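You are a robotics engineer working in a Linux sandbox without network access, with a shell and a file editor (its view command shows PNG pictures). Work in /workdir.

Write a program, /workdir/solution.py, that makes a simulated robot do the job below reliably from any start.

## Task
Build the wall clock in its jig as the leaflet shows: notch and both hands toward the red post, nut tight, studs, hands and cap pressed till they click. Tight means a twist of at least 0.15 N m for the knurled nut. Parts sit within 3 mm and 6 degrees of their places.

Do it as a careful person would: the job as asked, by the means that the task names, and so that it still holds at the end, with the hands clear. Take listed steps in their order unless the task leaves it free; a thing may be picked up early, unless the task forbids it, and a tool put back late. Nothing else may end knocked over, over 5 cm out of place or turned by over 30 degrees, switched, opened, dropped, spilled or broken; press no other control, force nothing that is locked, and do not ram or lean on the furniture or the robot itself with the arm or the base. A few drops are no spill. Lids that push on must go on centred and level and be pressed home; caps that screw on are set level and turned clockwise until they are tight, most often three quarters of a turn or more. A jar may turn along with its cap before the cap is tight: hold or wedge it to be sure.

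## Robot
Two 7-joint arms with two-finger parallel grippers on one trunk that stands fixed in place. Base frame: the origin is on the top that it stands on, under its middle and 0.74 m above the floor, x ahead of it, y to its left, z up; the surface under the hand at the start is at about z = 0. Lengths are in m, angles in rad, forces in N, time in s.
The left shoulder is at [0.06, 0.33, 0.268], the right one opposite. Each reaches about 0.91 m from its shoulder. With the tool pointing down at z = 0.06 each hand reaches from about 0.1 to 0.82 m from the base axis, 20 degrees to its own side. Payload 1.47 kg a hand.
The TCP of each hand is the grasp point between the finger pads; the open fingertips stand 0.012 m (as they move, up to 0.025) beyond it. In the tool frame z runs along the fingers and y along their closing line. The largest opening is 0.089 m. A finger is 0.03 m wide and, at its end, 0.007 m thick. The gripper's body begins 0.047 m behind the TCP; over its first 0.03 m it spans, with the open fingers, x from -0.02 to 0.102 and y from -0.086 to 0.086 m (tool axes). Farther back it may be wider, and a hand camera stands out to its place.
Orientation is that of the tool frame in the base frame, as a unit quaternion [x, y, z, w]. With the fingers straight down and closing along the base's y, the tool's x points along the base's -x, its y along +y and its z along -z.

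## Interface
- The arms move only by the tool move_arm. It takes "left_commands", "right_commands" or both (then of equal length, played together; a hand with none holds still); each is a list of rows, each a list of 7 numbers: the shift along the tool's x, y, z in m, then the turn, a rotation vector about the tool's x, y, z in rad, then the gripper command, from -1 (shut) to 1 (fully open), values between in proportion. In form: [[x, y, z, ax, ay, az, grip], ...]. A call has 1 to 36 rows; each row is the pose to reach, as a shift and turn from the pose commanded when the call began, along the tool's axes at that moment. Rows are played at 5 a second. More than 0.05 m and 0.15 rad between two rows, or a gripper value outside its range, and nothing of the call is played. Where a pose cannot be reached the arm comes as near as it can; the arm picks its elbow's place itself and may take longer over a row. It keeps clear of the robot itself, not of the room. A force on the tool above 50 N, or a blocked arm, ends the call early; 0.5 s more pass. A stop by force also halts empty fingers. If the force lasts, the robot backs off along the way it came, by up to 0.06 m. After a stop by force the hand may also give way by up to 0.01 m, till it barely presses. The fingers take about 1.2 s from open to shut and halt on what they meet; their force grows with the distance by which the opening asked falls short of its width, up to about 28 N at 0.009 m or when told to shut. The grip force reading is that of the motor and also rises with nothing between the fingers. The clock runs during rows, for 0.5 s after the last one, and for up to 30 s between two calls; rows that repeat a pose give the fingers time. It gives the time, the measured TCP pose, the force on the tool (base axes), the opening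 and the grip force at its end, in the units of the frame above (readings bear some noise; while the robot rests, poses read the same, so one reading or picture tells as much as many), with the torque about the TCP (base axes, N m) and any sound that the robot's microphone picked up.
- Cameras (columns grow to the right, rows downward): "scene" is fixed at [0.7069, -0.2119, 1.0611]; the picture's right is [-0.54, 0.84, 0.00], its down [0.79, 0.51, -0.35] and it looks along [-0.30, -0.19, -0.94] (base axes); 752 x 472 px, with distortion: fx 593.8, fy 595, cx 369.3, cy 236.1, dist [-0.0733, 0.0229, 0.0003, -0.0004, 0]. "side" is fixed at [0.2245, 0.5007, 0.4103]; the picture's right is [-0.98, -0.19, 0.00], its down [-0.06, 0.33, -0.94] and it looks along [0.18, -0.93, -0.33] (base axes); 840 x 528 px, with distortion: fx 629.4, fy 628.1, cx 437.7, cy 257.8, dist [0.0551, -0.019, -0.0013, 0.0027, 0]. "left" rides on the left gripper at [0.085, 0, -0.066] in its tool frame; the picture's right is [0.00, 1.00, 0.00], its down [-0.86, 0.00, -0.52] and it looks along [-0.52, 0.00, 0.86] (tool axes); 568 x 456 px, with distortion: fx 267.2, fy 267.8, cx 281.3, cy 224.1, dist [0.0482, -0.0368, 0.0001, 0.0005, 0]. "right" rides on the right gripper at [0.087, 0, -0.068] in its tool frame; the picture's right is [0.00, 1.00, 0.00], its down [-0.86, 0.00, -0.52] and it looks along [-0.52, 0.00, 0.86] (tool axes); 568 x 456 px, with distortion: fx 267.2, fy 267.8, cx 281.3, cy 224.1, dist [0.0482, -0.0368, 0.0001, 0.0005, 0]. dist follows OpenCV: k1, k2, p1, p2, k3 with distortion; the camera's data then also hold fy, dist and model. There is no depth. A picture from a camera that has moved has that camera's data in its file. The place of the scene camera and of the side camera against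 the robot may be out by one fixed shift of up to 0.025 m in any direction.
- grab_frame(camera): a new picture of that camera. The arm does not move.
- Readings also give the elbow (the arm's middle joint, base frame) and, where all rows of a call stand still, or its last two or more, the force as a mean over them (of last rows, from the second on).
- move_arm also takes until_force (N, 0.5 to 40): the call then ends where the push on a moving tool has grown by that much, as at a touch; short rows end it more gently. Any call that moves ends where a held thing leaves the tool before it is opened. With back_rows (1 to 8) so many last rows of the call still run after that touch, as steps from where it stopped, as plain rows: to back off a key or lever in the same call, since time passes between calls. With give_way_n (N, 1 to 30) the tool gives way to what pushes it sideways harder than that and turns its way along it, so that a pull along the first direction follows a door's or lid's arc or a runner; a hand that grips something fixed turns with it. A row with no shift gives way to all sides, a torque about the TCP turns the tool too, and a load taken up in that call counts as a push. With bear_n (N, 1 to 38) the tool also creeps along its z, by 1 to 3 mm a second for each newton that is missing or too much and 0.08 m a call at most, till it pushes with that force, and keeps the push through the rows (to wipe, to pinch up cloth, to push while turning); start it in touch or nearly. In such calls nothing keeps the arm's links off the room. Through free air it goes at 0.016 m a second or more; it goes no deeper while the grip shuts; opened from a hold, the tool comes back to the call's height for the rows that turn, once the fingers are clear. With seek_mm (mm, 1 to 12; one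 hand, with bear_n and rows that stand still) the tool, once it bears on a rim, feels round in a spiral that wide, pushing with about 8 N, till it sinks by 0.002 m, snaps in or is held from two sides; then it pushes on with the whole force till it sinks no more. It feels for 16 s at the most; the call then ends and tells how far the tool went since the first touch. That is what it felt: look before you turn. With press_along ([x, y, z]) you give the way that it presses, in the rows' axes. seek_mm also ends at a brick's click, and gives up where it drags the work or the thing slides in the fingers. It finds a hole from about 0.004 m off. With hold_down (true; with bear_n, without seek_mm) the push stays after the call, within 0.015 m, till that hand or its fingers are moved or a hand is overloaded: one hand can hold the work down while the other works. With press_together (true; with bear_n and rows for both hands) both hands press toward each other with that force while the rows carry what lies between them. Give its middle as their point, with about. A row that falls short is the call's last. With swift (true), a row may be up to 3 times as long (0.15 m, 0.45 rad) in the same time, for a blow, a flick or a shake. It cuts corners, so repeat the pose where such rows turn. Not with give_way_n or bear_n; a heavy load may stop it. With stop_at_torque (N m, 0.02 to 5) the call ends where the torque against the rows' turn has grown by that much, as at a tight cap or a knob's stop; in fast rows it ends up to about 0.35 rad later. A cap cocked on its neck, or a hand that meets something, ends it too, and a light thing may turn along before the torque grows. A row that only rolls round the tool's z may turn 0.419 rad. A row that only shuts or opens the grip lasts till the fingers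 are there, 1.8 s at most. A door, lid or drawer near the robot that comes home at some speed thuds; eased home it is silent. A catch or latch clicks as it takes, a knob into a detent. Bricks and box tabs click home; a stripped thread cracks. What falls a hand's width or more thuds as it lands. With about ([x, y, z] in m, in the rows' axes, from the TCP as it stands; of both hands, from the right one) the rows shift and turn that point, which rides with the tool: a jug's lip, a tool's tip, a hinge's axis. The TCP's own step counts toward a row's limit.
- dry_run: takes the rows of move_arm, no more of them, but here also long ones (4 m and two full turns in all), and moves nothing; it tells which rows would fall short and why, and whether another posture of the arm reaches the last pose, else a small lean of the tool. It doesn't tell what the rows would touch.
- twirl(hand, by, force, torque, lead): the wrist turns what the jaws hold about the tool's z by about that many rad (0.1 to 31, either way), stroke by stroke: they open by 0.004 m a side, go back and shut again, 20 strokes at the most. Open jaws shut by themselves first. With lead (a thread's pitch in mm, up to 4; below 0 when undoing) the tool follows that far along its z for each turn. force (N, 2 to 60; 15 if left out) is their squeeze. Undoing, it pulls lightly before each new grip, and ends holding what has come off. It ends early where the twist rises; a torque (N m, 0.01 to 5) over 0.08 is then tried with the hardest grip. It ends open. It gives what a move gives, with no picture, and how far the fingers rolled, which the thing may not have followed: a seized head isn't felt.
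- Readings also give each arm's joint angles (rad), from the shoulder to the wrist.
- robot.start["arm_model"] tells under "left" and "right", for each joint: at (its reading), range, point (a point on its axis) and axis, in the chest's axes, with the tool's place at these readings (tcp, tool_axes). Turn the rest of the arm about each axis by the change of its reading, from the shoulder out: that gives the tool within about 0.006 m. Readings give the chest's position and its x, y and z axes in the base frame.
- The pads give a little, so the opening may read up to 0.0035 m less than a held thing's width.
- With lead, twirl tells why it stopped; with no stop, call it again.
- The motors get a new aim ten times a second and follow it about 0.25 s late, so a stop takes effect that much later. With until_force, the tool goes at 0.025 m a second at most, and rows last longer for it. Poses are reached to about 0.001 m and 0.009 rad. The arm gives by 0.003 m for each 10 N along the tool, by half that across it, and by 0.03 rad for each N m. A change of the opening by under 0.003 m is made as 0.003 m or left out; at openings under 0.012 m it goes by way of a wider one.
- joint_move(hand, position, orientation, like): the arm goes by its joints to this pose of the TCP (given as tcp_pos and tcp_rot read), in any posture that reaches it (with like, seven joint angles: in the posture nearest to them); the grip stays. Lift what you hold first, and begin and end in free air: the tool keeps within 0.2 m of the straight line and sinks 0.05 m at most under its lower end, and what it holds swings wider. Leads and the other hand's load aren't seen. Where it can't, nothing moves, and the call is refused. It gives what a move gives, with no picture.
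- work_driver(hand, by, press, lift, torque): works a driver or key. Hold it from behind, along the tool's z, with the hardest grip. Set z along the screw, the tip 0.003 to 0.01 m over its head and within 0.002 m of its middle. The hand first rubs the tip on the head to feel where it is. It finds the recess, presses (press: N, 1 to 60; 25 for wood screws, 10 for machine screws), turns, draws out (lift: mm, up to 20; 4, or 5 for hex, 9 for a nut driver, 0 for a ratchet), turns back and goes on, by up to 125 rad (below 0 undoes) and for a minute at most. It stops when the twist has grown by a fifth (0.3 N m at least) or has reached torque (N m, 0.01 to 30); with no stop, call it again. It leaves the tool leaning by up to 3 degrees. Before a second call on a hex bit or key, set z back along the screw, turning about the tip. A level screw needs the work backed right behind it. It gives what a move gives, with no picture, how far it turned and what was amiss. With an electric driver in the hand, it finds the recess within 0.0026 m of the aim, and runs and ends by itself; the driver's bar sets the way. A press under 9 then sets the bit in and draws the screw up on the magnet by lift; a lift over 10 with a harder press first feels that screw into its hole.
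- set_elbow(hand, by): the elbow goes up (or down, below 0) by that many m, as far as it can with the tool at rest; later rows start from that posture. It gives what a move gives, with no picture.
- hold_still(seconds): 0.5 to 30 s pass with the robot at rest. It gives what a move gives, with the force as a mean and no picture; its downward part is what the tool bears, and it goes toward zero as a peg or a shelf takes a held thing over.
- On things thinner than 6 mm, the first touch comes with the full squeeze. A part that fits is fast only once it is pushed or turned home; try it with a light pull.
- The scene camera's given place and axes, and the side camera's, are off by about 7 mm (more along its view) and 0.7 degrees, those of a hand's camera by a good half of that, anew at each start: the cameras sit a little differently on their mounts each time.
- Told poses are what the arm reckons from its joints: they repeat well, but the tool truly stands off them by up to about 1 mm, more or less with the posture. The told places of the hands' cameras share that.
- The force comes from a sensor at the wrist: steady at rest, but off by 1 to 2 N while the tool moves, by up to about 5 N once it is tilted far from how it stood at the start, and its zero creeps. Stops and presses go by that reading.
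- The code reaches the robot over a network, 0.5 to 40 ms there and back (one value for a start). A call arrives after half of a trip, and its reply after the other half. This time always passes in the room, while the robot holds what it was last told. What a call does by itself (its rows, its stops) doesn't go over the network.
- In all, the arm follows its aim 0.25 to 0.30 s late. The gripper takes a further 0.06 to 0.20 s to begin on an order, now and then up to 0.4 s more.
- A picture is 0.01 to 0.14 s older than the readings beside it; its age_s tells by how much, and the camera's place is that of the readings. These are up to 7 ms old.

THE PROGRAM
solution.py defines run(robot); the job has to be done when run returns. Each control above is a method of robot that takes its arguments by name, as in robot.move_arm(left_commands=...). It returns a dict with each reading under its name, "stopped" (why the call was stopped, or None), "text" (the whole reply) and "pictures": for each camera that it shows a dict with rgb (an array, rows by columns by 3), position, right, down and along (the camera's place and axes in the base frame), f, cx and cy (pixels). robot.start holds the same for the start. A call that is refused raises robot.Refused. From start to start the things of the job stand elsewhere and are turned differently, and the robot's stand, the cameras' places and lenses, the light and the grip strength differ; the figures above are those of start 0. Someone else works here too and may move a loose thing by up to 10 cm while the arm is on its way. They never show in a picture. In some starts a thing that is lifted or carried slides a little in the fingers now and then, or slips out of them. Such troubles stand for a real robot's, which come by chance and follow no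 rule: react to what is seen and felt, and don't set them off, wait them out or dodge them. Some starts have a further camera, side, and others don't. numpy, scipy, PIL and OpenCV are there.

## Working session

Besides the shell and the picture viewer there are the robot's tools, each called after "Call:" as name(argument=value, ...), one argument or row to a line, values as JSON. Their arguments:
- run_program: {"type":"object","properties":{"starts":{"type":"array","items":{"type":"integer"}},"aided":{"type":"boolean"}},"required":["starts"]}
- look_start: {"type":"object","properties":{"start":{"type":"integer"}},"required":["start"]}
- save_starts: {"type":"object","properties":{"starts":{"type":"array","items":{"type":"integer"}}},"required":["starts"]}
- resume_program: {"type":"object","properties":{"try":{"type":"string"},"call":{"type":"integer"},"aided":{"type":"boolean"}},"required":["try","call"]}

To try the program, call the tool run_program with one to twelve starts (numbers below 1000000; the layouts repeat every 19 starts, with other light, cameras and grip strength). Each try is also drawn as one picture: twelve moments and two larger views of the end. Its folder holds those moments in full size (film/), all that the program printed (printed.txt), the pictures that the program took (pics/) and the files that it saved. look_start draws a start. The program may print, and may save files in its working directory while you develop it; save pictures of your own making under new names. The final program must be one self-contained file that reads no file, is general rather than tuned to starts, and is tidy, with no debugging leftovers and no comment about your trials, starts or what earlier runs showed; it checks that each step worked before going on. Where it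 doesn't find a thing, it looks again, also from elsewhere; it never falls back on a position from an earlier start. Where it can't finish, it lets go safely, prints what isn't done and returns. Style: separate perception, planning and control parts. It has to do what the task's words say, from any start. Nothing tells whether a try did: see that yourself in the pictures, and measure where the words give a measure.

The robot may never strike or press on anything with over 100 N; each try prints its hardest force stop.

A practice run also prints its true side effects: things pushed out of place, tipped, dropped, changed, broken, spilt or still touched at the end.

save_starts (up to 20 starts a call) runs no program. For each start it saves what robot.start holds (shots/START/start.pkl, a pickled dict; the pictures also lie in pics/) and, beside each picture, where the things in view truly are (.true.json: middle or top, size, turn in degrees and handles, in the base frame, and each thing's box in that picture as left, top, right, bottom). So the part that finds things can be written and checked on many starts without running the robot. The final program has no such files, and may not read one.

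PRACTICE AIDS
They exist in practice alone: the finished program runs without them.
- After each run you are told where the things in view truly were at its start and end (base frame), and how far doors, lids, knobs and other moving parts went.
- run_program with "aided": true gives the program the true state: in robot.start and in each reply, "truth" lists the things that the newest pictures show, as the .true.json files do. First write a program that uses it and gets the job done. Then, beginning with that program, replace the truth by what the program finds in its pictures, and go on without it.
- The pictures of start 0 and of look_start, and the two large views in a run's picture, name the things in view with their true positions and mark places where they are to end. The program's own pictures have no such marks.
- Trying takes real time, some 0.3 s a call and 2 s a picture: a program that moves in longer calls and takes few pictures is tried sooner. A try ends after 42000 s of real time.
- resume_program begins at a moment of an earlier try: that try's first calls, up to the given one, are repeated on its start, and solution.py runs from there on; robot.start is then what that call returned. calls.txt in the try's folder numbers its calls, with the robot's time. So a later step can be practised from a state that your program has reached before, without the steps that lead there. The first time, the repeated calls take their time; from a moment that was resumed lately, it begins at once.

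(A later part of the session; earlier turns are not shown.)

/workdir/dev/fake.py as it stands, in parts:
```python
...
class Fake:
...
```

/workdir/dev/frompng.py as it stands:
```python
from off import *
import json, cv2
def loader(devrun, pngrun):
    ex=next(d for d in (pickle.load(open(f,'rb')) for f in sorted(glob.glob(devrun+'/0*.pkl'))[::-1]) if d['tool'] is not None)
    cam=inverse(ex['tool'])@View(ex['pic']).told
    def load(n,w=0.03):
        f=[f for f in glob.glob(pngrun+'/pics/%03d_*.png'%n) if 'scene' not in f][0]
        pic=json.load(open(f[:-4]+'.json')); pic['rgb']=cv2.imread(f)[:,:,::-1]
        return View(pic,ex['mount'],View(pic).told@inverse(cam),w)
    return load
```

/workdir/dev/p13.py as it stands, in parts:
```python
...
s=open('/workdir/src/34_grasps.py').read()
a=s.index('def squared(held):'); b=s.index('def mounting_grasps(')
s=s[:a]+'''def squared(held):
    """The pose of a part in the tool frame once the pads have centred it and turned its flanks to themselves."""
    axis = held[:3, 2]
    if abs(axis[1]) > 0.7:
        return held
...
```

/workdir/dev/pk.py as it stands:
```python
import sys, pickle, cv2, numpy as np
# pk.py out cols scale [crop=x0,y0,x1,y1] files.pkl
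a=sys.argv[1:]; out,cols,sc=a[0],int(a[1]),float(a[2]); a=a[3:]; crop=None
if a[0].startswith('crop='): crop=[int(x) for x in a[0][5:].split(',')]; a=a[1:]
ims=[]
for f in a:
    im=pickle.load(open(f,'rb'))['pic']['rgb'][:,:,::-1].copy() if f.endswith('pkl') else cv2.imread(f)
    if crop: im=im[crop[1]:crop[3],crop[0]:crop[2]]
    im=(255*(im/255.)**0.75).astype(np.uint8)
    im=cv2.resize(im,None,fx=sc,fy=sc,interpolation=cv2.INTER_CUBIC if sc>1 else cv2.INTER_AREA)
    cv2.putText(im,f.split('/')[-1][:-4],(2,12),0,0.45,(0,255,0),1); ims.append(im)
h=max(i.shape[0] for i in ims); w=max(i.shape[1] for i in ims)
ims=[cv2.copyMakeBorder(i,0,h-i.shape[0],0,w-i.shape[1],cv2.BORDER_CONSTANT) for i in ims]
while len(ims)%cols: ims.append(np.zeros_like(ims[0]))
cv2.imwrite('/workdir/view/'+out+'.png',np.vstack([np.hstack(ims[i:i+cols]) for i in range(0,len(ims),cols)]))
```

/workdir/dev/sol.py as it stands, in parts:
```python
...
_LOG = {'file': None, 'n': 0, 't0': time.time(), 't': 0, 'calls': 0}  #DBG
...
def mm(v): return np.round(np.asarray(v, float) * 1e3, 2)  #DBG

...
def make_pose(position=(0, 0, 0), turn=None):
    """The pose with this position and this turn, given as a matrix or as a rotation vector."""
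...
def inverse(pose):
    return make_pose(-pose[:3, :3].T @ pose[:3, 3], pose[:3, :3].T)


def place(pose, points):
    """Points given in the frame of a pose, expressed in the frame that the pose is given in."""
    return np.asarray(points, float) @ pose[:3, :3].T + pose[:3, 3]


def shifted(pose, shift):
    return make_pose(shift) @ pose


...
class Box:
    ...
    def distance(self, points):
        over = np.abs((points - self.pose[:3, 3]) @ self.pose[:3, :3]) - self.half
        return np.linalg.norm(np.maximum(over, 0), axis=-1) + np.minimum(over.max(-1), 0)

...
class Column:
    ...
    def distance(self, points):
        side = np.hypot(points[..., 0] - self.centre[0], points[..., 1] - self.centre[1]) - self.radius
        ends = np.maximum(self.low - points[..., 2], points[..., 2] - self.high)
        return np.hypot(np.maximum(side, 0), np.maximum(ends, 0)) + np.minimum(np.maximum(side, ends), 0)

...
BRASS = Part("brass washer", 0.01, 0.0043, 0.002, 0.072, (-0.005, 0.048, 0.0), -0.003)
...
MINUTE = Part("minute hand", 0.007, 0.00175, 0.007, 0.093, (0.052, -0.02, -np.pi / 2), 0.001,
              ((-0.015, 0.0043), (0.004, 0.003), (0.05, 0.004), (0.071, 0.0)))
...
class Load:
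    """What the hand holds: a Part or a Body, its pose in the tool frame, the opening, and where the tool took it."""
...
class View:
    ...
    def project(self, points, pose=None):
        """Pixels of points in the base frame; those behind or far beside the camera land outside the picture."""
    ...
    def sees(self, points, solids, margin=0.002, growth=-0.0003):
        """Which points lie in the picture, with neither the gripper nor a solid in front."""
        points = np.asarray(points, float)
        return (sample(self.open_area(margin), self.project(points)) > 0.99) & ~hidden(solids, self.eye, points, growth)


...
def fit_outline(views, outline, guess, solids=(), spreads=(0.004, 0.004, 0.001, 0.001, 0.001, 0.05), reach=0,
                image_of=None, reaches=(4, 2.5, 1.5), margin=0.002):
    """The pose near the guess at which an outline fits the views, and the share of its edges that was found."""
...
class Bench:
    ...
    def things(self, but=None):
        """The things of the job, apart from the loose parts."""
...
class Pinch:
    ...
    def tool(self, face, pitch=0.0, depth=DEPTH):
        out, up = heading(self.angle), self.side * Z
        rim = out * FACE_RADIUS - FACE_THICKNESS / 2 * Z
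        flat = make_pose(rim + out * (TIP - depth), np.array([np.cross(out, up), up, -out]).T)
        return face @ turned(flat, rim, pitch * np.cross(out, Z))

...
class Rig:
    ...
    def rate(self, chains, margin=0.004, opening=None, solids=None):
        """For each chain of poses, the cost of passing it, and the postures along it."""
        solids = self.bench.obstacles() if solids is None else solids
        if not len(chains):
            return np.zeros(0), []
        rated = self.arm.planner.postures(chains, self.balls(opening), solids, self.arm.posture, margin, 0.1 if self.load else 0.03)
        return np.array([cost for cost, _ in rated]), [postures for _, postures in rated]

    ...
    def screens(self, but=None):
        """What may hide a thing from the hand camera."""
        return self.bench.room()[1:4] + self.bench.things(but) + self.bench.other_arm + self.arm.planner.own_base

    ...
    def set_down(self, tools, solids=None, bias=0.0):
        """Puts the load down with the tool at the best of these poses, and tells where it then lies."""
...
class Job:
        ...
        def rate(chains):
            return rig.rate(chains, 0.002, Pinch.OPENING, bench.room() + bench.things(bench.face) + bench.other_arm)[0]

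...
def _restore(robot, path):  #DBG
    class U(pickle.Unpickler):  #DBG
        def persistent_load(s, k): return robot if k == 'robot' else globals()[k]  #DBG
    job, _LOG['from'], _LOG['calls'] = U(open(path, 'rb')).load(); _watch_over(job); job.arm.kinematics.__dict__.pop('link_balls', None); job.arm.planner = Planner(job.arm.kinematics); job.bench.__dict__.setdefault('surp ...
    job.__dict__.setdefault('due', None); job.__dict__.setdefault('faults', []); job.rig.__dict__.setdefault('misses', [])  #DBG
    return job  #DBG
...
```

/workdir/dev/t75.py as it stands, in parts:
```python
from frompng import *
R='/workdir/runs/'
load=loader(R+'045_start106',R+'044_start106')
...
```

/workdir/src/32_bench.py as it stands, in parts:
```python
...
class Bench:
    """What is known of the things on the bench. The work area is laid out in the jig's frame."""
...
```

```bash
cd /workdir/dev; sed -n 785,800p ../runs/044_start108/calls.txt | tr '\n' ';'; cat > t76.py <<'EOF'
from frompng import *
R='/workdir/runs/'
load=loader(R+'045_start108',R+'044_start108')
job=sol._restore(Fake(108%19),R+'045_start108/state_14.pk'); b=job.bench; del b.waiting[MINUTE]
c=np.array([.319,-.048,.005]); print('jig frame',mm(place(inverse(b.jig),c)), 'area',Bench.AREA_LOW,Bench.AREA_HIGH, 'leaflet',mm(place(inverse(b.leaflet),c)))
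solids=job.rig.screens(b.board)
print([round(float(s.distance(c)),3) for s in solids])
ns=sorted(int(f.split('/')[-1].split('_')[0]) for f in glob.glob(R+'044_start108/pics/*left.png')); ns=[n for n in ns if 860<n<1000]
ims=[]
for n in ns:
    v=load(n,0.0); p=v.project(c); s=v.sees(c[None],solids,.004,.002)[0]
    print(n,mm(place(inverse(b.jig),v.tool[:3,3])),p.round(),s)
    if (p>30).all() and (p<v.size-30).all() and len(ims)<12:
        im=cv2.resize(cv2.getRectSubPix(v.image.astype(np.uint8),(140,140),tuple(map(float,p))),None,fx=2,fy=2)[:,:,::-1].copy(); cv2.putText(im,str(n),(2,14),0,.5,(0,255,0)); ims.append(im)
while len(ims)%4: ims.append(ims[0]*0)
cv2.imwrite('/workdir/view/a.png',np.vstack([np.hstack(ims[i:i+4]) for i in range(0,len(ims),4)]))
EOF
python3 t76.py; cat ../src/32_bench.py
```

```text
785 1280.8 s move_arm;786 1283.1 s joint_move;787 1285.4 s joint_move;788 1287.8 s joint_move;789 1287.8 s dry_run;790 1288.8 s hold_still;791 1288.8 s grab_frame;792 1291.0 s move_arm;793 1292.0 s hold_still;794 1292.0 s grab_frame;795 1293.1 s move_arm;796 1295.3 s move_arm;797 1296.8 s move_arm;798 1297.8 s hold_still;799 1298.9 s move_arm;800 1299.6 s move_arm;jig frame [ 184.13 -237.97    5.  ] area (-0.31, -0.58) (0.31, 0.4) leaflet [ -26.3  -214.22    5.  ]
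[0.317, 0.271, 0.259, 0.182, 0.251, 0.262, 0.297, 0.249, 0.295, 0.372, 0.218, 0.314, 0.299, 0.297, 0.305, 0.28, 0.261, 0.356, 0.245, 0.367, 0.024, 0.468, 0.211, 0.391, 0.448, 0.509, 0.495, 0.577, 0.621, 0.723, 0.739, 0.758, 0.784, 0.795, 0.8, 0.79, 0.782, 0.763, 0.524, 0.619, 0.715, 0.283, 0.39, 0.423]
864 [ 170.63 -258.83   88.43] [253. 138.] True
867 [ 168.8  -199.57  215.  ] [249. 168.] True
870 [ 146.6  -183.11  215.31] [261. 122.] True
873 [ 135.93 -221.08  216.09] [325. 162.] True
876 [ 150.03 -264.99   96.89] [295. 139.] True
879 [ 141.23 -239.4    96.6 ] [276. 141.] True
881 [ 141.23 -239.4    96.6 ] [276. 141.] True
884 [ 184.5  -210.52  175.99] [315. 133.] True
887 [ 150.31 -245.8   175.34] [253. 151.] True
890 [ 172.71 -230.6   175.78] [280. 114.] True
893 [ 150.76 -222.82   96.96] [266. 154.] True
896 [ 176.93 -214.32   96.71] [270. 172.] True
898 [ 176.93 -214.32   96.71] [270. 172.] True
901 [  87.88 -254.19  161.96] [249. 176.] True
904 [ 153.7  -290.5   161.87] [249. 145.] True
908 [  86.92 -169.27  161.89] [272. 193.] True
913 [ 166.8  -214.67   96.79] [269. 165.] True
916 [ 193.29 -220.73   97.31] [281. 177.] True
918 [ 193.36 -220.8    97.31] [282. 177.] True
921 [  76.03 -290.33  215.62] [253. 270.] False
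926 [-54.75 247.32 215.43] [341. 467.] False
930 [ -54.45 -327.7   215.81] [519. 158.] True
934 [-54.73 104.41 216.08] [368. 416.] False
937 [ 81.46 119.47 216.13] [ 53. 319.] True
941 [  54.05 -428.22  215.44] [151. 295.] True
945 [-201.57  132.04  215.42] [ 487. -161.] False
949 [ -54.84 -184.25  215.62] [455. 270.] True
953 [201.98 118.2  216.31] [ -2. 244.] False
957 [ -81.75 -299.95  216.2 ] [ 127. -105.] False
960 [ 142.98 -250.78   96.5 ] [283. 139.] True
963 [ 149.16 -223.1    96.75] [270. 150.] True
965 [ 149.16 -223.1    96.74] [270. 150.] True
969 [-211.4   120.56  175.81] [ 44. 326.] True
973 [  70.94 -276.13  175.71] [422.  12.] True
978 [ 40.62 294.1  175.95] [182. 363.] False
982 [  91.74 -300.6   175.4 ] [205. -33.] False
986 [-48.17 299.7  175.67] [505. 340.] True
990 [  80.21 -187.58  175.67] [203. -40.] False
993 [-48.06  11.54 175.96] [536. 242.] True
996 [ -48.57 -276.    175.63] [614. -59.] False
def viewpoint(target, distance, azimuth, elevation):
    """The tool pose from which the hand camera sees a target, well clear of the fingers in the picture."""
    tool = hand_down(np.zeros(3), azimuth, np.pi / 2 - elevation - CAMERA_SLANT + 0.21)
    eye = target + distance * (heading(azimuth) * np.cos(elevation) + Z * np.sin(elevation))
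    return shifted(tool, eye - place(tool, CAMERA_PLACE))


def other_sides(view, target):
    """Azimuths from which a target looks clearly different than it does in a view."""
    away = view.eye - target
    return np.arctan2(away[1], away[0]) + np.array([1.0, -1.0, 1.5, -1.5, 2.1, -2.1])


def gripper_solids(tools, opening):
    """The spheres of the gripper, at these poses, that come near the bench top."""
    balls = gripper_balls(opening)
    return [Ball(centre, radius) for tool in tools for centre, radius in zip(place(tool, balls[:, :3]), balls[:, 3])
            if centre[2] - radius < 0.04]


def leaflet_solid(leaflet, spare=0.0):
    length = LEAFLET_TOP * np.hypot(1, LEAFLET_SLOPE)
    return Box.spanning(leaflet @ make_pose(turn=np.arctan(LEAFLET_SLOPE) * Y),
                        (-0.003, -LEAFLET_HALF_WIDTH - 0.005 - spare, 0), (0.2, LEAFLET_HALF_WIDTH + 0.005 + spare, length + 0.01))


class Bench:
    """What is known of the things on the bench. The work area is laid out in the jig's frame."""

    AREA_LOW, AREA_HIGH = (-0.31, -0.58), (0.31, 0.4)

    def __init__(self, jig):
        self.jig = self.shaft = jig
        self.board = self.leaflet = self.stand = None
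        self.face = None  # while it lies on its stand
        self.dial = None  # the face once it is in the jig
        self.stack = []  # the parts that are on the shaft
        self.studs = []  # the holes that have a stud in them
        self.waiting = {}  # poses of the parts that came on the board
        self.loose = []
        self.reserved = []  # space that loose parts have to stay out of
        self.other_arm = []
        self.surprises = []  # where the arm has met something that is not on the map

    @property
    def face_seat(self):
        """The pose of the face's underside with its hole on the shaft and its notch round the red post.

        The shaft gives a little and the post does not, so the face keeps toward the side where the notch has room."""
        middle = (self.shaft[:3, 3] + place(self.jig, -0.001 * X)) / 2
        toward = place(self.jig, (*RED_POST, 0)) - middle
        return flat_pose(*middle[:2], np.arctan2(toward[1], toward[0]), FACE.seat)

    def seat_face(self):
        """Enters the face as lying in the jig."""
        self.face, self.reserved, self.dial = None, [], shifted(self.face_seat, FACE_THICKNESS * Z)

    def place_board(self, board):
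        """Enters the parts board; if it has been entered before, what lies on it has moved along."""
        if self.board is None:
            self.waiting = {part: board @ flat_pose(*part.slot, RIDGE_TOP) for part in BOARD_PARTS}
        else:
            shift = board @ inverse(self.board)
            self.waiting = {part: shift @ pose if self.on_board(pose[:3, 3]) else pose for part, pose in self.waiting.items()}
            for item in self.loose:
                item.pose = shift @ item.pose if self.on_board(item.centre) else item.pose
        self.board = board

    def on_board(self, point):
        below = point * (1, 1, 0) + BOARD_TOP / 2 * Z
        return point[2] > BOARD_TOP - 0.002 and board_solids(self.board)[0].distance(below) < 0

    def hole(self, index, turn=0.0):
        """The pose of a stud in a hole; its x points outward, and then turned by `turn`."""
        return self.dial @ make_pose(STUD_HOLES[index]) @ flat_pose(0, 0, index * np.pi / 2 + turn)

    @property
    def open_holes(self):
        return [index for index in range(len(STUD_HOLES)) if index not in self.studs]

    def seat(self, part):
        return shifted(self.shaft, part.seat * Z)

    @property
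    def fittings(self):
        """The solids of what has been mounted above the face."""
        solids = [solid for part in self.stack if part.seat > FACE.seat for solid in part_solids(part, self.seat(part))]
        top = FACE.seat + FACE_THICKNESS + STUD_BODY.height + 0.001
        return solids + [Column(self.hole(index)[:2, 3], STUD_BODY.width / 2, FACE.seat, top) for index in self.studs]

    def room(self):
        """The bench top, the robot's trunk, and the space round the work area, which is taken to be occupied."""
        return [Box.spanning(np.eye(4), (-2, -2, -1), (2, 2, 0)),
                Box.spanning(make_pose(0.11 * Z, -POLE_LEAN * Y), (-0.024, -0.024, 0), (0.024, 0.024, 1)),
                Column(np.zeros(2), 0.052, 0, 0.085),
                Box.spanning(np.eye(4), (-0.13, -0.032, 0.08), (0.072, 0.032, 0.112)),
                Box.spanning(np.eye(4), (-0.5, -0.15, 0.7), (-0.03, 0.15, 2)),
                Box.spanning(self.jig, (0.46, -2, 0), (1, 2, 2)), Box.spanning(self.jig, (-1, -2, 0), (1, -1.17, 2)),
                Box.spanning(self.jig, (-0.1, 0.42, 0), (1, 2, 0.06)), Box.spanning(self.jig, (-0.12, 0.58, 0), (1, 2, 0.3))]

    def things(self, but=None):
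        """The things of the job, apart from the loose parts."""
        solids = jig_solids(self.jig) + self.fittings
        solids += [solid for part, pose in self.waiting.items() if part is not but for solid in part_solids(part, pose)]
        if self.board is not None and self.board is not but:
            solids += board_solids(self.board)
        if self.leaflet is not None:
            solids.append(leaflet_solid(self.leaflet))
        if self.stand is not None:
            solids.append(Column(self.stand, STAND_RADIUS, 0, STAND_TOP + 0.006 * (self.face is None)))
        for face in (self.face, self.dial):
            if face is not None and face is not but:
                solids.append(Column(face[:2, 3], FACE_RADIUS, face[2, 3] - FACE_THICKNESS, face[2, 3]))
        return solids

    def obstacles(self, but=None, spare=0.0):
        """All that the arm has to keep clear of, with this much room to spare at the leaflet."""
        solids = self.room() + self.things(but) + self.other_arm + self.surprises
        solids += [item.ball for item in self.loose if item is not but]
        if self.leaflet is None:
            solids.append(leaflet_solid(self.jig @ flat_pose(0.12, 0), 0.15))
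        elif spare:
            solids.append(leaflet_solid(self.leaflet @ flat_pose(-spare, 0), spare))
        if self.board is None or self.stand is None:
            solids.append(Box.spanning(self.jig, (*self.AREA_LOW, 0), (*self.AREA_HIGH, 0.05)))
        return solids

    def level(self, points, under_face=False):
        """The height of the surface on which a loose part would lie at these points."""
        points = np.asarray(points, float)
        level = np.zeros(points.shape[:-1])
        for solid in jig_solids(self.jig)[:1] + (board_solids(self.board)[:1] if self.board is not None else []):
            inside = solid.distance(points * (1, 1, 0) + solid.pose[2, 3] * Z) < 0
            level = np.where(inside, 2 * solid.half[2], level)
        if self.dial is None or under_face:
            return level
        on_face = np.linalg.norm((points - self.dial[:3, 3])[..., :2], axis=-1) < FACE_RADIUS
        return np.where(on_face, self.dial[2, 3], level)

    def gap_under(self, part, pose):
        """How far a flat part at this pose is from anything that could bear it."""
        return distance_to(self.room()[:1] + self.things(part), place(pose, part.corners)).min()

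    def resting(self, part, pose):
        """The measured pose of a flat part, made level if it nearly is, and brought down onto what bears it."""
        if pose[2, 2] > np.cos(0.06 if part.blade else 0.12):
            pose = flat_pose(*pose[:2, 3], yaw_of(pose), place(pose, part.middle)[2] - part.height / 2)
        return shifted(pose, -np.clip(self.gap_under(part, pose), -0.003, 0.003) * Z)

    def level_under(self, item):
        """The height of the surface that a loose part rests on; it may be higher than that under its middle."""
        points = item.centre + np.array([(0, 0, 0), *ring(0.004, 0)])
        levels = np.r_[self.level(points), self.level(points, under_face=True)]
        return float(levels[np.argmin(np.abs(levels - item.body.underside(item.pose)))])

    def neighbours(self, item):
        return [other.ball for other in self.loose if other is not item]

    def readiness(self, item):
        """Parts that lie on the face come first, then those that have been tried least and have most room."""
        room = float(distance_to(self.neighbours(item) + self.things(), item.centre))
        return (item.centre[2] > POST_TOP) * 2.5 - item.attempts + room

    def crowding(self, tools, opening):
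        """How many loose parts the gripper would run into at these poses."""
        solids = gripper_solids(tools, opening)
        return sum(distance_to(solids, item.centre) < item.body.reach + 0.003 for item in self.loose)

    def reserve(self, passes):
        self.reserved = [ball for tool, opening in passes for ball in gripper_solids([tool], opening)]

    def surface(self, cell, low=AREA_LOW, high=AREA_HIGH, under_face=False):
        """A grid of points on the surfaces of a part of the work area."""
        steps = [np.arange(start, end, cell) for start, end in zip(low, high)]
        grid = place(self.jig, np.stack(np.meshgrid(*steps, [0.0], indexing="ij"), -1)[:, :, 0])
        grid[..., 2] = self.level(grid, under_face)
        return grid

    def in_the_way(self, item):
        """Whether a loose part lies where the face would hinder its pick, or where the hand has to pass."""
        room = 0.17 if item.body is STUD_BODY else 0.135
        return (np.linalg.norm((item.centre - self.jig[:3, 3])[:2]) < room
                or distance_to(self.reserved, item.centre) < item.body.reach + 0.006)

    def free_spots(self, near, shoulder):
        """Open spots on the bench top, within easy reach, at which to put a loose part down; the nearest first."""
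        spots = self.surface(0.02, (-0.24, -0.52), (0.3, 0.36)).reshape(-1, 3)
        solids = self.obstacles()[1:] + [Column(shoulder, 0.068, 0, 1)]
        reach = np.linalg.norm((spots - shoulder)[:, :2], axis=1)
        spots = spots[(distance_to(solids + self.reserved, spots + 0.008 * Z) > 0.042) & (distance_to(solids, spots + 0.17 * Z) > 0.11)
                      & (np.linalg.norm(spots - self.jig[:3, 3], axis=1) > 0.19) & (reach > 0.27) & (reach < 0.72)]
        return spots[np.argsort(np.linalg.norm(spots - near, axis=1))]
```

View /workdir/view/a.png

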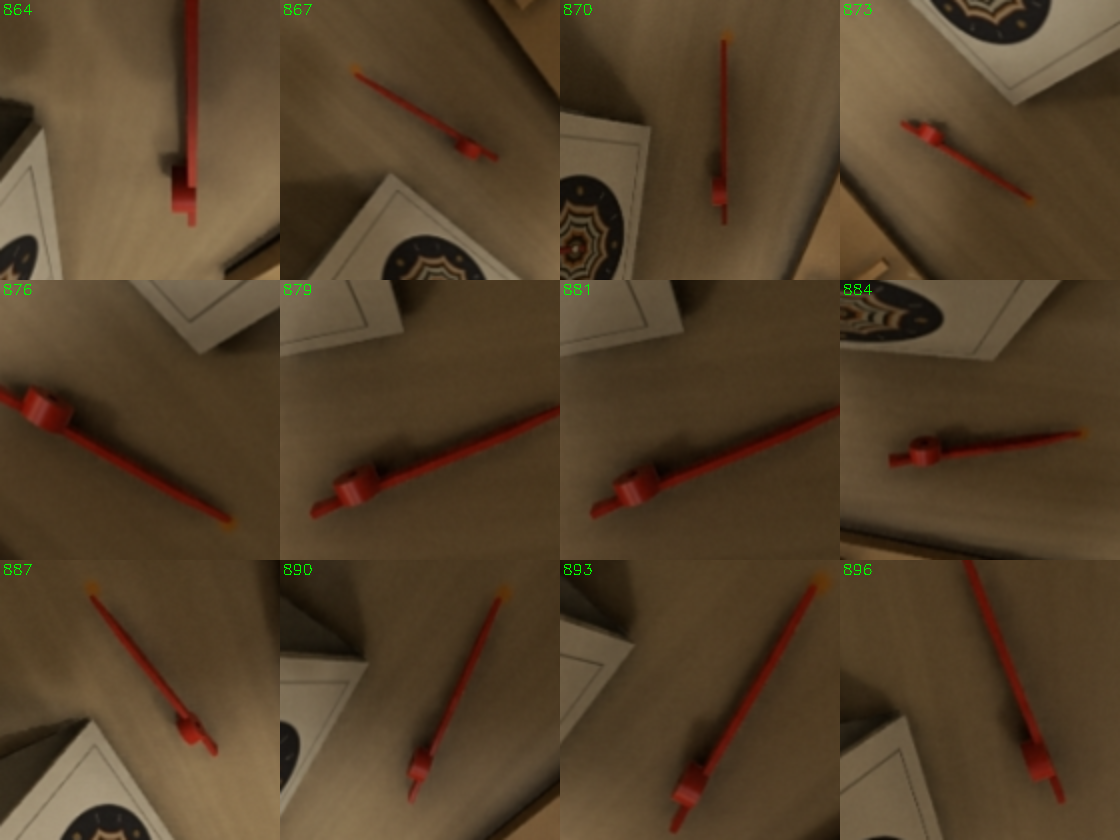

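```bash
cd /workdir; P=runs/044_start108/pics; python3 dev/pk.py a 4 0.9 crop=110,0,460,330 $(for n in 801 807 810 821 824 827 830 833 836 844 847 864; do echo $P/${n}_left.png; done); sed -n 745,785p runs/044_start108/calls.txt | tr '\n' ';'; sed -n 135,200p src/34_grasps.py; grep -n -A32 "^def part_outline" src/20_perception.py; sed -n 76,205p src/10_models.py
```

```text
745 1236.2 s hold_still;746 1236.2 s grab_frame;747 1238.1 s joint_move;748 1239.1 s hold_still;749 1239.1 s grab_frame;750 1240.6 s move_arm;751 1243.5 s joint_move;752 1243.5 s dry_run;753 1244.5 s hold_still;754 1244.5 s grab_frame;755 1247.3 s move_arm;756 1248.3 s hold_still;757 1248.4 s grab_frame;758 1249.5 s move_arm;759 1251.6 s move_arm;760 1253.0 s move_arm;761 1254.0 s hold_still;762 1255.1 s move_arm;763 1255.8 s move_arm;764 1257.1 s joint_move;765 1259.1 s hold_still;766 1260.2 s move_arm;767 1261.4 s hold_still;768 1261.4 s grab_frame;769 1262.6 s joint_move;770 1263.6 s hold_still;771 1263.6 s grab_frame;772 1265.8 s joint_move;773 1266.8 s hold_still;774 1266.8 s grab_frame;775 1269.0 s joint_move;776 1270.0 s hold_still;777 1270.0 s grab_frame;778 1271.4 s joint_move;779 1272.4 s hold_still;780 1272.4 s grab_frame;781 1274.4 s joint_move;782 1275.4 s hold_still;783 1275.4 s grab_frame;784 1276.8 s move_arm;785 1280.8 s move_arm;
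def shifting_grasps(item, level, gap, solids):
    """The best grasps of any kind, the jaws open by `gap` more than the part is wide, that keep the gripper clear."""
    solids = [solid for solid in solids if solid.distance(item.centre) < 0.3]
    best_offset = STUD_OFFSET if item.body is STUD_BODY and abs(item.axis[2]) > 0.97 else 0.0
    leans = np.outer((0.3, 0.6, 0.85, 1.05), (-1, 1)).ravel().tolist() + [0.0]
    offsets = np.outer((0.006, 0.0105, 0.013), (-1, 1)).ravel().tolist() + [0.0]
    grasps = []
    for yaws, turns, touch, width, turn_costs in bites(item):
        middle, balls = touch.mean(0), gripper_balls(width + gap)
        spins = np.array([turned(np.eye(4), middle, turn * Z) for turn in turns])
        for yaw, lean, offset, lift in itertools.product(yaws, leans, offsets, (0.001, 0.003, 0.005)):
            tool = fingers_at(middle, yaw, lean, offset)
            tool = tool @ make_pose(Z * (lowest_corner(tool) - level - lift) / np.cos(lean))
            x, _, z = place(inverse(tool), touch).T
            on_pads = (np.abs(x) < FINGER_HALF_WIDTH - 0.002) & (z < PAD_END)
            hold = np.linalg.norm(touch[-1] - touch[0]) * np.mean(on_pads)
            if hold > 0.0035:
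                tools = spins @ tool
                centres = np.einsum("nab,mb->nma", tools[:, :3, :3], balls[:, :3]) + tools[:, None, :3, 3] + 0.0025 * Z
                clearances = (distance_to(solids, centres) - balls[:, 3]).min(1)
                costs = (0.8 * abs(lean) + 25 * abs(offset - best_offset) + 150 * max(0.007 - hold, 0) + turn_costs
                         + 500 * np.maximum(0.0035 - clearances, 0) + 0.0075 / gap)
                grasps += [Grasp(tools[index], width, gap, costs[index]) for index in np.flatnonzero(clearances > 0.0002)]
    return distinct(grasps, 60, 0.4)


def setting_down(thing, held):
    """The best two ways (cost, tool pose) to set a part down at the origin so that it comes to rest rightly."""
    options = []
    for lean in np.arange(-23, 17) * 0.05:
        tool = hand_down(np.zeros(3), 0.0, lean)
        tool = shifted(tool, -place(tool @ held, thing.middle))
        underside, tilt = thing.underside(tool @ held), np.arccos(np.clip((tool @ held)[2, 2], -1, 1))
        floor = min(underside, lowest_corner(tool))
        if thing is STUD_BODY:
            tilt = max(abs(np.pi / 2 - tilt) - 0.45 * (abs(held[2, 2]) > 0.8), 0)
        elif thing not in (CAP_BODY, HOUR, MINUTE):
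            tilt = min(tilt, np.pi - tilt)
        options.append((6 * tilt + 150 * (underside - floor) + 0.1 * abs(lean), shifted(tool, -floor * Z)))
    return sorted(options, key=lambda option: option[0])[:2]


def righting_costs(grasps, thing, pose):
    """For each grasp of a part that lies at the pose, how hard it would be to set it down the right way."""
    return np.array([setting_down(thing, squared(inverse(grasp.tool) @ pose))[0][0] for grasp in grasps])


@dataclass
class Pinch:
    """A way to take the face by its rim: at an angle from the notch, with the tool's y up (1) or down (-1)."""
    angle: float
    side: int

    OPENING, DEPTH, PITCH, TILT, CARRY = 0.018, 0.016, np.radians(22), np.radians(8), 0.122

    def tool(self, face, pitch=0.0, depth=DEPTH):
        out, up = heading(self.angle), self.side * Z
        rim = out * FACE_RADIUS - FACE_THICKNESS / 2 * Z
        flat = make_pose(rim + out * (TIP - depth), np.array([np.cross(out, up), up, -out]).T)
        return face @ turned(flat, rim, pitch * np.cross(out, Z))

    def scoop(self, face, share):
        """The stand is too low for a level hand, so the hand comes in pitched and tips the face up to meet it."""
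        out = heading(self.angle)
        tipped = face @ turned(np.eye(4), -out * STAND_RADIUS - FACE_THICKNESS * Z, share * self.TILT * np.cross(out, Z))
281:def part_outline(part, overturned=False):
282-    outline, top = Outline(0.0012), 0.0 if overturned else part.height
283-    if part is not CAP:
284-        outline.circle((0, 0), part.hole, top)
285-    if part is not HANGER:
286-        outline.circle((0, 0), part.radius, top)
287-    for (start, end), side in itertools.product(zip(part.blade, part.blade[1:]), (-1, 1)):
288-        start, end = (np.array([x, side * y, min(top, 0.0018)]) for x, y in (start, end))
289-        if part is HANGER:
290-            if start[1] == end[1]:
291-                outline.line(start, end)
292-        elif start[0] > 0:
293-            outline.line(start + max(0.009 - start[0], 0) * unit(end - start), end)
294-    if part is HANGER:
295-        outline.circle((0.042, 0), 0.0033, part.height)
296-        for x in (part.blade[0][0], part.blade[-1][0]):
297-            outline.line((x, -0.004, part.height), (x, 0.004, part.height))
298-    return outline
299-
300-
301-def locate_shaft(views, guess, stack, solids):
302-    """The shaft's foot, from the steps that stand out above the parts stacked on it, and the share of edges found."""
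303-    outline, steps, low = Outline(0.0008), [], stack
304-    for radius, top in SHAFT_STEPS:
305-        if top > low + 0.002:
306-            outline.column((0, 0), radius, max(low, top - 0.012) + 0.0007, top - 0.0007).circle((0, 0), radius, top)
307-            steps.append(Column(guess[:2, 3], radius, low, top))
308-            low = top
309-    return fit_outline(views, outline, guess, [*solids, *steps], (0.0015, 0.0015, 0.0007, 1e-6, 1e-6, 1e-6), 4, reaches=(2.5, 1.5, 1.5))
310-
311-
312-def best_turn(views, outline, pose, turns, reach, solids=lambda pose: ()):
313-    """The pose, turned about its z by one of the angles, at which an outline matches best within `reach` pixels."""
@dataclass(frozen=True)
class Body:
    """A small turned part that lies about loose: convex pieces, each given as rings of radius and height."""
    name: str
    pieces: tuple

    def rings(self, piece):
        angles = np.arange(24) * np.pi / 12
        return np.array([(radius * np.cos(angle), radius * np.sin(angle), z) for radius, z in piece for angle in angles])

    def underside(self, pose):
        return min(place(pose, self.rings(piece))[:, 2].min() for piece in self.pieces)

    @property
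    def width(self):
        return 2 * max(radius for radius, _ in self.pieces[0])

    @property
    def height(self):
        return max(z for _, z in self.pieces[0])

    @property
    def middle(self):
        return self.height / 2 * Z

    @property
    def reach(self):
        return max(np.hypot(radius, z - self.middle[2]) for piece in self.pieces for radius, z in piece)


STUD_PIN = 0.006
STUD_BODY = Body("stud", (((0.006, 0.0), (0.006, 0.0088), (0.0048, 0.01), (0.005, 0.0012)),
                          ((0.0024, 0.0), (0.0024, -0.0046), (0.0013, -0.006))))
NUT_BODY = Body("nut", (((0.0125, 0.0), (0.0125, 0.009)),))
CAP_BODY = Body("cap", (((0.0065, 0.0), (0.0065, 0.009), (0.0045, 0.011), (0.005, 0.002)),))
BODIES = {NUT: NUT_BODY, CAP: CAP_BODY}


@dataclass(eq=False)
class Item:
    """A loose part and where it lies."""
    body: Body
    pose: np.ndarray
    attempts: int = 0

    @property
    def centre(self):
        return place(self.pose, self.body.middle)

    @property
    def axis(self):
        return self.pose[:3, 2]

    @property
    def ball(self):
        return Ball(self.centre, self.body.reach)


@dataclass
class Load:
    """What the hand holds: a Part or a Body, its pose in the tool frame, the opening, and where the tool took it."""
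    thing: object
    held: np.ndarray
    width: float
    origin: np.ndarray

    def balls(self):
        """Spheres that fill it, in the tool frame."""
        thing = self.thing
        if isinstance(thing, Body):
            rows = [(0, 0, thing.height / 2, thing.height / 2)]
        elif thing.blade:
            rows = [(x, 0, 0.003, 0.004) for x in np.arange(thing.blade[0][0], thing.blade[-1][0], 0.008)]
        else:
            rows = []
        rows = np.reshape(rows, (-1, 4))
        return np.c_[place(self.held, rows[:, :3]), rows[:, 3]]


CAMERA_PLACE, CAMERA_SLANT = (0.086, 0.0, -0.067), 0.543  # in the tool frame; it looks past the fingertips
POLE_LEAN = 0.255  # of the pole on the robot's trunk, backward
FULL_OPENING = 0.089
FINGER_HALF_WIDTH, FINGER_THICKNESS = 0.015, 0.007


def fingertip(opening):
    """How far the fingertips stand beyond the TCP."""
    return float(np.interp(opening, [0, 0.008, 0.025, 0.04, 0.06, 0.089], [0.0244, 0.025, 0.0252, 0.0241, 0.021, 0.0124]))


def gripper_balls(opening):
    """Spheres that fill the gripper, in the tool frame; those of the fingers come first."""
    tip, half = fingertip(opening), opening / 2
    rows = []
    for side, (back, radius) in itertools.product((-1, 1), ((0.003, 0.0035), (0.009, 0.0035), (0.018, 0.006),
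                                                           (0.027, 0.006), (0.036, 0.006), (0.045, 0.008))):
        rows += [(x, side * (half + radius), tip - back, radius)
                 for x in np.linspace(-1, 1, 6 if radius < 0.005 else 4) * (FINGER_HALF_WIDTH - 0.85 * radius)]
    joint, knuckle = np.array([half + 0.01, tip - 0.055]), np.array([0.043 + 0.362 * opening, -0.043 - 0.36 * opening])
    for side, x, share in itertools.product((-1, 1), (-0.006, 0.006), np.linspace(0, 1, 4)):
        y, z = joint + share * (knuckle - joint)
        rows.append((x, side * y, z, 0.01))
    rows += [(x, y, -0.063, 0.013) for x in (-0.01, 0.01) for y in (-0.036, -0.012, 0.012, 0.036)]
    rows += [(0, y, z, 0.028) for y in (-0.021, 0.021) for z in (-0.085, -0.11, -0.135)]
    rows += [(-0.043, y, z, 0.012) for y in (-0.007, 0.007) for z in (-0.093, -0.117)]
    rows += [(0.087, 0, -0.087, 0.023), (0.058, 0, -0.112, 0.012)]
    rows += [(0, 0, -0.17, 0.04), (0, 0, -0.215, 0.042), (0, 0, -0.262, 0.046)]
    return np.array(rows)


def jig_solids(jig):
    return [Box.spanning(jig, PLATE_LOW, PLATE_HIGH),
            Box.spanning(jig, (-HOUSING_HALF, -HOUSING_HALF, 0), (HOUSING_HALF, HOUSING_HALF, HOUSING_TOP)),
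            Box.spanning(jig, (-MOVEMENT_HALF, -MOVEMENT_HALF, 0), (MOVEMENT_HALF, MOVEMENT_HALF, MOVEMENT_TOP)),
            Column(jig[:2, 3], 0.004, 0, SHAFT_TIP),
            Column(place(jig, (*RED_POST, 0)), RED_POST_RADIUS, 0, RED_POST_TOP),
            *[Column(place(jig, (*post, 0)), POST_RADIUS, 0, POST_TOP) for post in POSTS]]


def board_solids(board):
    return [Box.spanning(board, (-BOARD_HALF[0], -BOARD_HALF[1], 0), (*BOARD_HALF, BOARD_TOP)),
            *[Box.spanning(board, (x - 0.018, y - half, 0), (x + 0.018, y + half, RIDGE_TOP)) for (x, y), half in RIDGES]]


def part_solids(part, pose):
    solids = [Column(pose[:2, 3], part.radius, pose[2, 3], pose[2, 3] + part.height)]
    if part.blade:
        xs, ys = zip(*part.blade)
        solids.append(Box.spanning(pose, (min(xs), -max(ys), 0), (max(xs), max(ys), 0.002)))
    return solids
```

View /workdir/view/a.png

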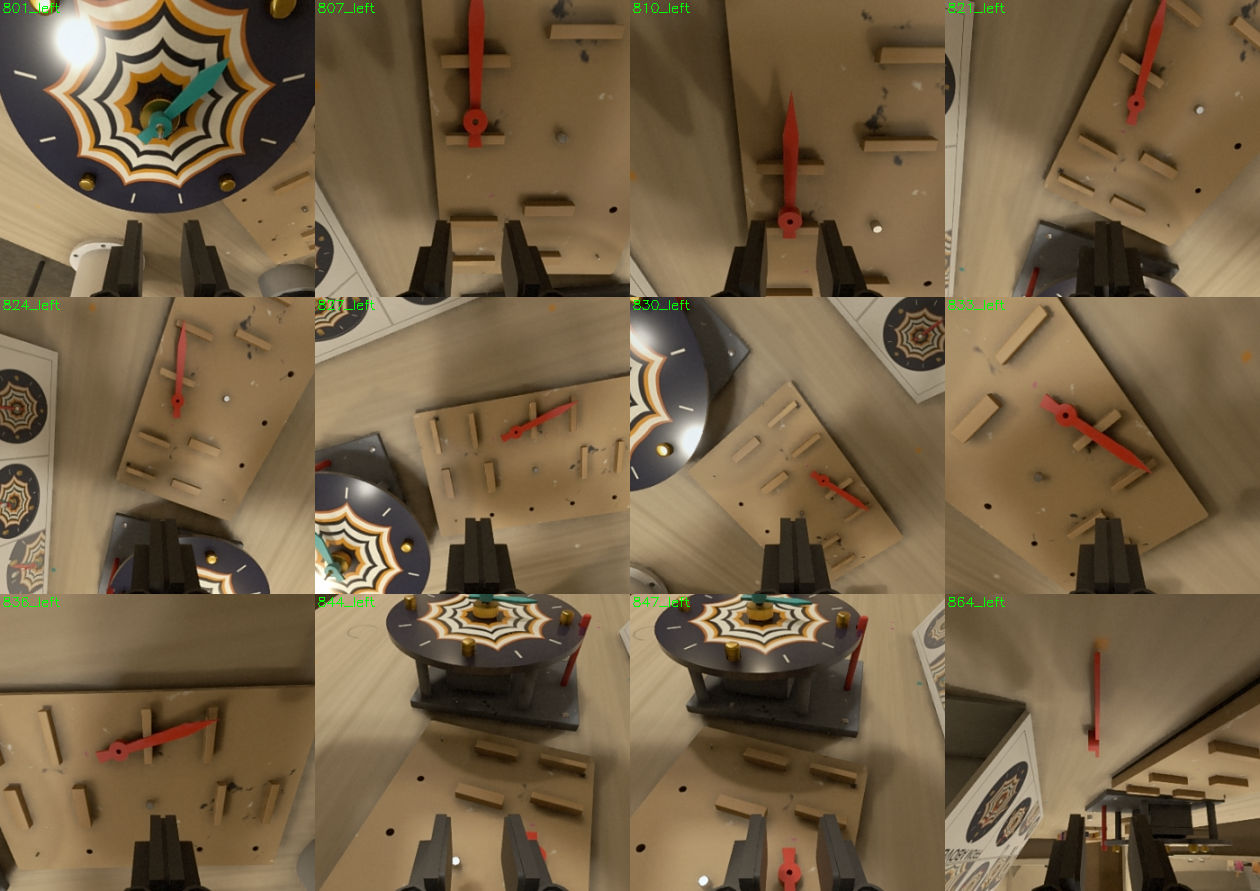

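```bash
cd /workdir/dev
grep -n -A16 "^def find_leaflet" ../src/24_search.py; cat > t77.py <<'EOF'
from frompng import *
R='/workdir/runs/'
load=loader(R+'045_start102',R+'044_start102')
job=sol._restore(Fake(102%19),R+'045_start102/state_09.pk'); b=job.bench
ns=sorted(int(f.split('/')[-1].split('_')[0]) for f in glob.glob(R+'044_start102/pics/*.png')); ns=[n for n in ns if n]
calls=[l.split() for l in open(R+'044_start102/calls.txt') if 'grab_frame' in l]
print(len(ns),len(calls), mm(place(inverse(b.jig),b.leaflet[:3,3])))
for n,c in zip(ns,calls):
    if not 480<float(c[1])<860: continue
    v=load(n); p,s=fit_outline([v],leaflet_outline(),b.leaflet,b.things()[:12],(.001,.001,1e-6,1e-6,1e-6,.003),2)
    print(n,c[0],c[1],mm(place(inverse(b.jig),v.tool[:3,3])).round(),(b.jig[:3,:3].T@v.tool[:3,2]).round(2),round(s,2),sum(len(e.points) for e in sol._LOG['edges'][0]) if s else 0)
job=sol._restore(Fake(106%19),R+'045_start106/state_06.pk'); b=job.bench; rig=job.rig
d=pickle.load(open(R+'045_start106/0175_approach.pkl','rb')); origin=shifted(d['tool'],(.0442-d['tool'][2,3])*Z); del b.waiting[BRASS]
rig.load=Load(BRASS,make_pose((0,0,.0213),np.pi*X),.0184,origin)
for pose in (origin@make_pose(-.04*Z),shifted(origin,.006*Z)):
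    print(rig.rate([[pose]],0.0,.0184)[0])
print(rig.rate([[origin@make_pose(-.04*Z),shifted(origin,.006*Z)]],0.0,.0184)[0])
EOF
python3 t77.py; sed -n '/^class Planner/,$p' ../src/30_planning.py
```

```text
91:def find_leaflet(views, jig, solids):
92-    guesses = search(views, LEAFLET_MARKS, (0.1, -0.3), (0.4, 0.3), np.radians(np.arange(-30, 31, 2)), jig, count=4)
93-    foot = Outline(0.006).line((0, -LEAFLET_HALF_WIDTH, 0.003), (0, LEAFLET_HALF_WIDTH, 0.003))
94-    pose, support = best_fit(views, foot, [pose for _, pose in guesses], (0.02, 1e-6, 1e-6, 1e-6, 1e-6, 0.1), solids)
95-
96-    def edge_step(trial):
97-        """How much paler it is just inside the side edges than just outside."""
98-        points = place(trial, lattice((0,), (-1, 1), 0))[:, None] - trial[:3, 3]
99-        rise = place(trial, [(z * LEAFLET_SLOPE, 0, z) for z in np.arange(0.01, 0.08, 0.005)])
100-        inside, outside = (rise + points * (LEAFLET_HALF_WIDTH + offset) for offset in (-0.003, 0.005))
101-        return sum(np.sum((sample(view.cues["pale"], view.project(inside)) - sample(view.cues["pale"], view.project(outside)))
102-                          * (sample(view.cues["seen"], view.project(outside)) > 0.9)) for view in views)
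103-
104-    return max((pose @ flat_pose(0, y) for y in np.arange(-0.15, 0.15, 0.003)), key=edge_step), support
105-
106-
107-def find_board(views, jig, low, high, solids, parts, before=None):
131 131 [200.45 -16.33   0.  ]
class Planner:
    """Finds postures and joint paths that keep the arm, the gripper and its load clear of the room."""

    LINK_MARGIN = 0.012

    def __init__(self, kinematics):
        self.kinematics = kinematics
        shoulder = kinematics.shoulder
        self.own_base = [Column(shoulder, 0.068, 0, 0.17), Ball(shoulder, 0.105)]
        self.no_hand_zone = [Column(shoulder, 0.072, 0, 0.17), Column(shoulder, 0.089, 0.05, 0.17), Ball(shoulder, 0.137)]

    def gaps(self, postures, tool_balls, solids):
        """In each posture, the gap between each sphere and the solids, and last the least gap to the arm's own base."""
        centres, radii = self.kinematics.balls(postures, tool_balls)
        hand = len(self.kinematics.link_balls)
        wrist = hand - 6
        radii[:hand] += self.LINK_MARGIN
        own = np.c_[distance_to(self.own_base, centres[:, wrist:hand]), distance_to(self.no_hand_zone, centres[:, hand:])]
        return np.c_[distance_to(solids, centres) - radii, (own - radii[wrist:]).min(1)]

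    def strain(self, postures):
        """How awkward postures are: elbow swung out, joints near their limits, arm stretched."""
        low, high = self.kinematics.limits.T
        room = np.minimum(postures - low, high - postures)
        return (0.6 * postures[:, 2] ** 2 + 12 * (np.maximum(0.45 - room, 0) ** 2).sum(1)
                + 6 * np.maximum(0.75 - postures[:, 3], 0) ** 2)

    def postures(self, chains, tool_balls, solids, near, margin=0.0, travel_cost=0.03):
        """For each chain of poses that the arm is to pass in one sweep: (cost, postures), or (inf, None)."""
        chains = np.array(chains)
        seeds = [self.kinematics.seeds(chain[0]) for chain in chains]
        owner = np.repeat(np.arange(len(chains)), [len(group) for group in seeds])
        postures, cost, found = np.concatenate(seeds), np.zeros(len(owner)), []
        for stage in range(chains.shape[1]):
            before = postures
            postures, good = self.kinematics.solve(chains[owner, stage], before, steps=20 if stage else 45)
            if stage:
                good &= np.abs(postures - before).max(1) < 1.0
            if good.any():
                good[good] = self.gaps(postures[good], tool_balls, solids).min(1) > margin
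            found = [earlier[good] for earlier in found + [postures]]
            owner, postures = owner[good], postures[good]
            cost = np.maximum(cost[good], self.strain(postures))
            if not len(owner):
                return [(np.inf, None)] * len(chains)
        cost += travel_cost * np.abs(found[0] - near).sum(1)
        best = [(np.inf, None)] * len(chains)
        for index in np.argsort(-cost):
            best[owner[index]] = (cost[index], [stage[index] for stage in found])
        return best

    def path(self, start, goal, tool_balls, solids, loaded, roam, margin=0.012):
        """Postures between which straight joint moves lead from start to goal, or None. `roam` allows for detours."""
        ceiling = max(self.kinematics.forward([start, goal])[:, 2, 3].max() + 0.1, 0.55)
        gaps = self.gaps(np.array([start, goal]), tool_balls, solids) - 0.001
        at_start, at_goal = np.minimum(gaps, np.maximum(gaps.min(1, keepdims=True), 0))

        def free(first, last):
            line = np.linspace(first, last, int(np.abs(last - first).max() / 0.035) + 2)
            needed = np.minimum(margin, np.minimum(at_start + 0.02 * np.abs(line - start).max(1, keepdims=True),
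                                                   at_goal + 0.02 * np.abs(line - goal).max(1, keepdims=True)))
            return (self.kinematics.forward(line[::3])[:, 2, 3].max() < ceiling
                    and bool(np.all(self.gaps(line, tool_balls, solids) > needed)))

        route = self.low_path(start, goal, free) if loaded else None
        if route is not None:
            return route
        if free(start, goal):
            return [start, goal]
        for rise in (0.04, 0.1, 0.18, 0.28):
            ends = np.array([start, goal])
            above, reached = self.kinematics.solve(make_pose(rise * Z) @ self.kinematics.forward(ends), ends)
            route = [start, *above[reached], goal]
            if all(free(*leg) for leg in zip(route, route[1:])):
                return self.shorten(route, free)
        return self.explore(start, goal, free) if roam else None

    def low_path(self, start, goal, free):
        """A route on which the TCP goes nearly straight and no higher than it must, as suits carrying, or None."""
        line = np.linspace(start, goal, int(np.abs(goal - start)[:6].max() / 0.5) + 4)
        tools = self.kinematics.forward(line)
        first, last = tools[[0, -1], :3, 3]
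        for height in max(first[2], last[2]) + np.array([0.0, 0.025, 0.05, 0.09]):
            def low_and_free(*leg):
                points = self.kinematics.forward(np.linspace(*leg, 7))[:, :3, 3]
                bulge = np.linalg.norm((points - np.linspace(points[0], points[-1], 7))[:, :2], axis=1).max()
                return points[:, 2].max() < height + 0.025 and bulge < 0.06 and free(*leg)

            shares = np.linspace(0, 1, len(line) - 2)[:, None]
            tools[1:-1, :3, 3] = (first + shares * (last - first)) * (1, 1, 0) + height * Z
            postures, reached = self.kinematics.solve(tools[1:-1], line[1:-1])
            route = [start, *postures[reached], goal]
            if all(np.abs(leg[1] - leg[0])[:6].max() < 1.2 and low_and_free(*leg) for leg in zip(route, route[1:])):
                return self.shorten(route, low_and_free)
        return None

    def explore(self, start, goal, free):
        """Grows a random tree from either end until the two meet."""
        random = np.random.default_rng(0)
        low, high = self.kinematics.limits.T
        low = np.maximum(low + 0.1, np.minimum(start, goal) - 0.9)
        high = np.minimum(high - 0.1, np.maximum(start, goal) + 0.9)
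        trees = [[[start]], [[goal]]]
        for attempt in range(700):
            mine, other = trees[attempt % 2], trees[1 - attempt % 2]
            aim = random.uniform(low, high)
            branch = min(mine, key=lambda route: np.linalg.norm(route[-1] - aim))
            node = branch[-1] + (aim - branch[-1]) * min(1, random.uniform(0.2, 1.0) / np.linalg.norm(aim - branch[-1]))
            if not free(branch[-1], node):
                continue
            mine.append(branch + [node])
            partner = min(other, key=lambda route: np.linalg.norm(route[-1] - node))
            if free(node, partner[-1]):
                route = mine[-1] + partner[::-1]
                return self.shorten(route[::-1] if attempt % 2 else route, free)
        return None

    @staticmethod
    def shorten(route, free):
        short, index = [route[0]], 0
        while index < len(route) - 1:
            index = next(ahead for ahead in range(len(route) - 1, index, -1)
                         if ahead == index + 1 or free(route[index], route[ahead]))
            short.append(route[index])
        return short

Traceback (most recent call last):
  File "/workdir/dev/t77.py", line 10, in <module>
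    v=load(n); p,s=fit_outline([v],leaflet_outline(),b.leaflet,b.things()[:12],(.001,.001,1e-6,1e-6,1e-6,.003),2)
                                   ^^^^^^^^^^^^^^^
NameError: name 'leaflet_outline' is not defined. Did you mean: 'face_outline'?
```

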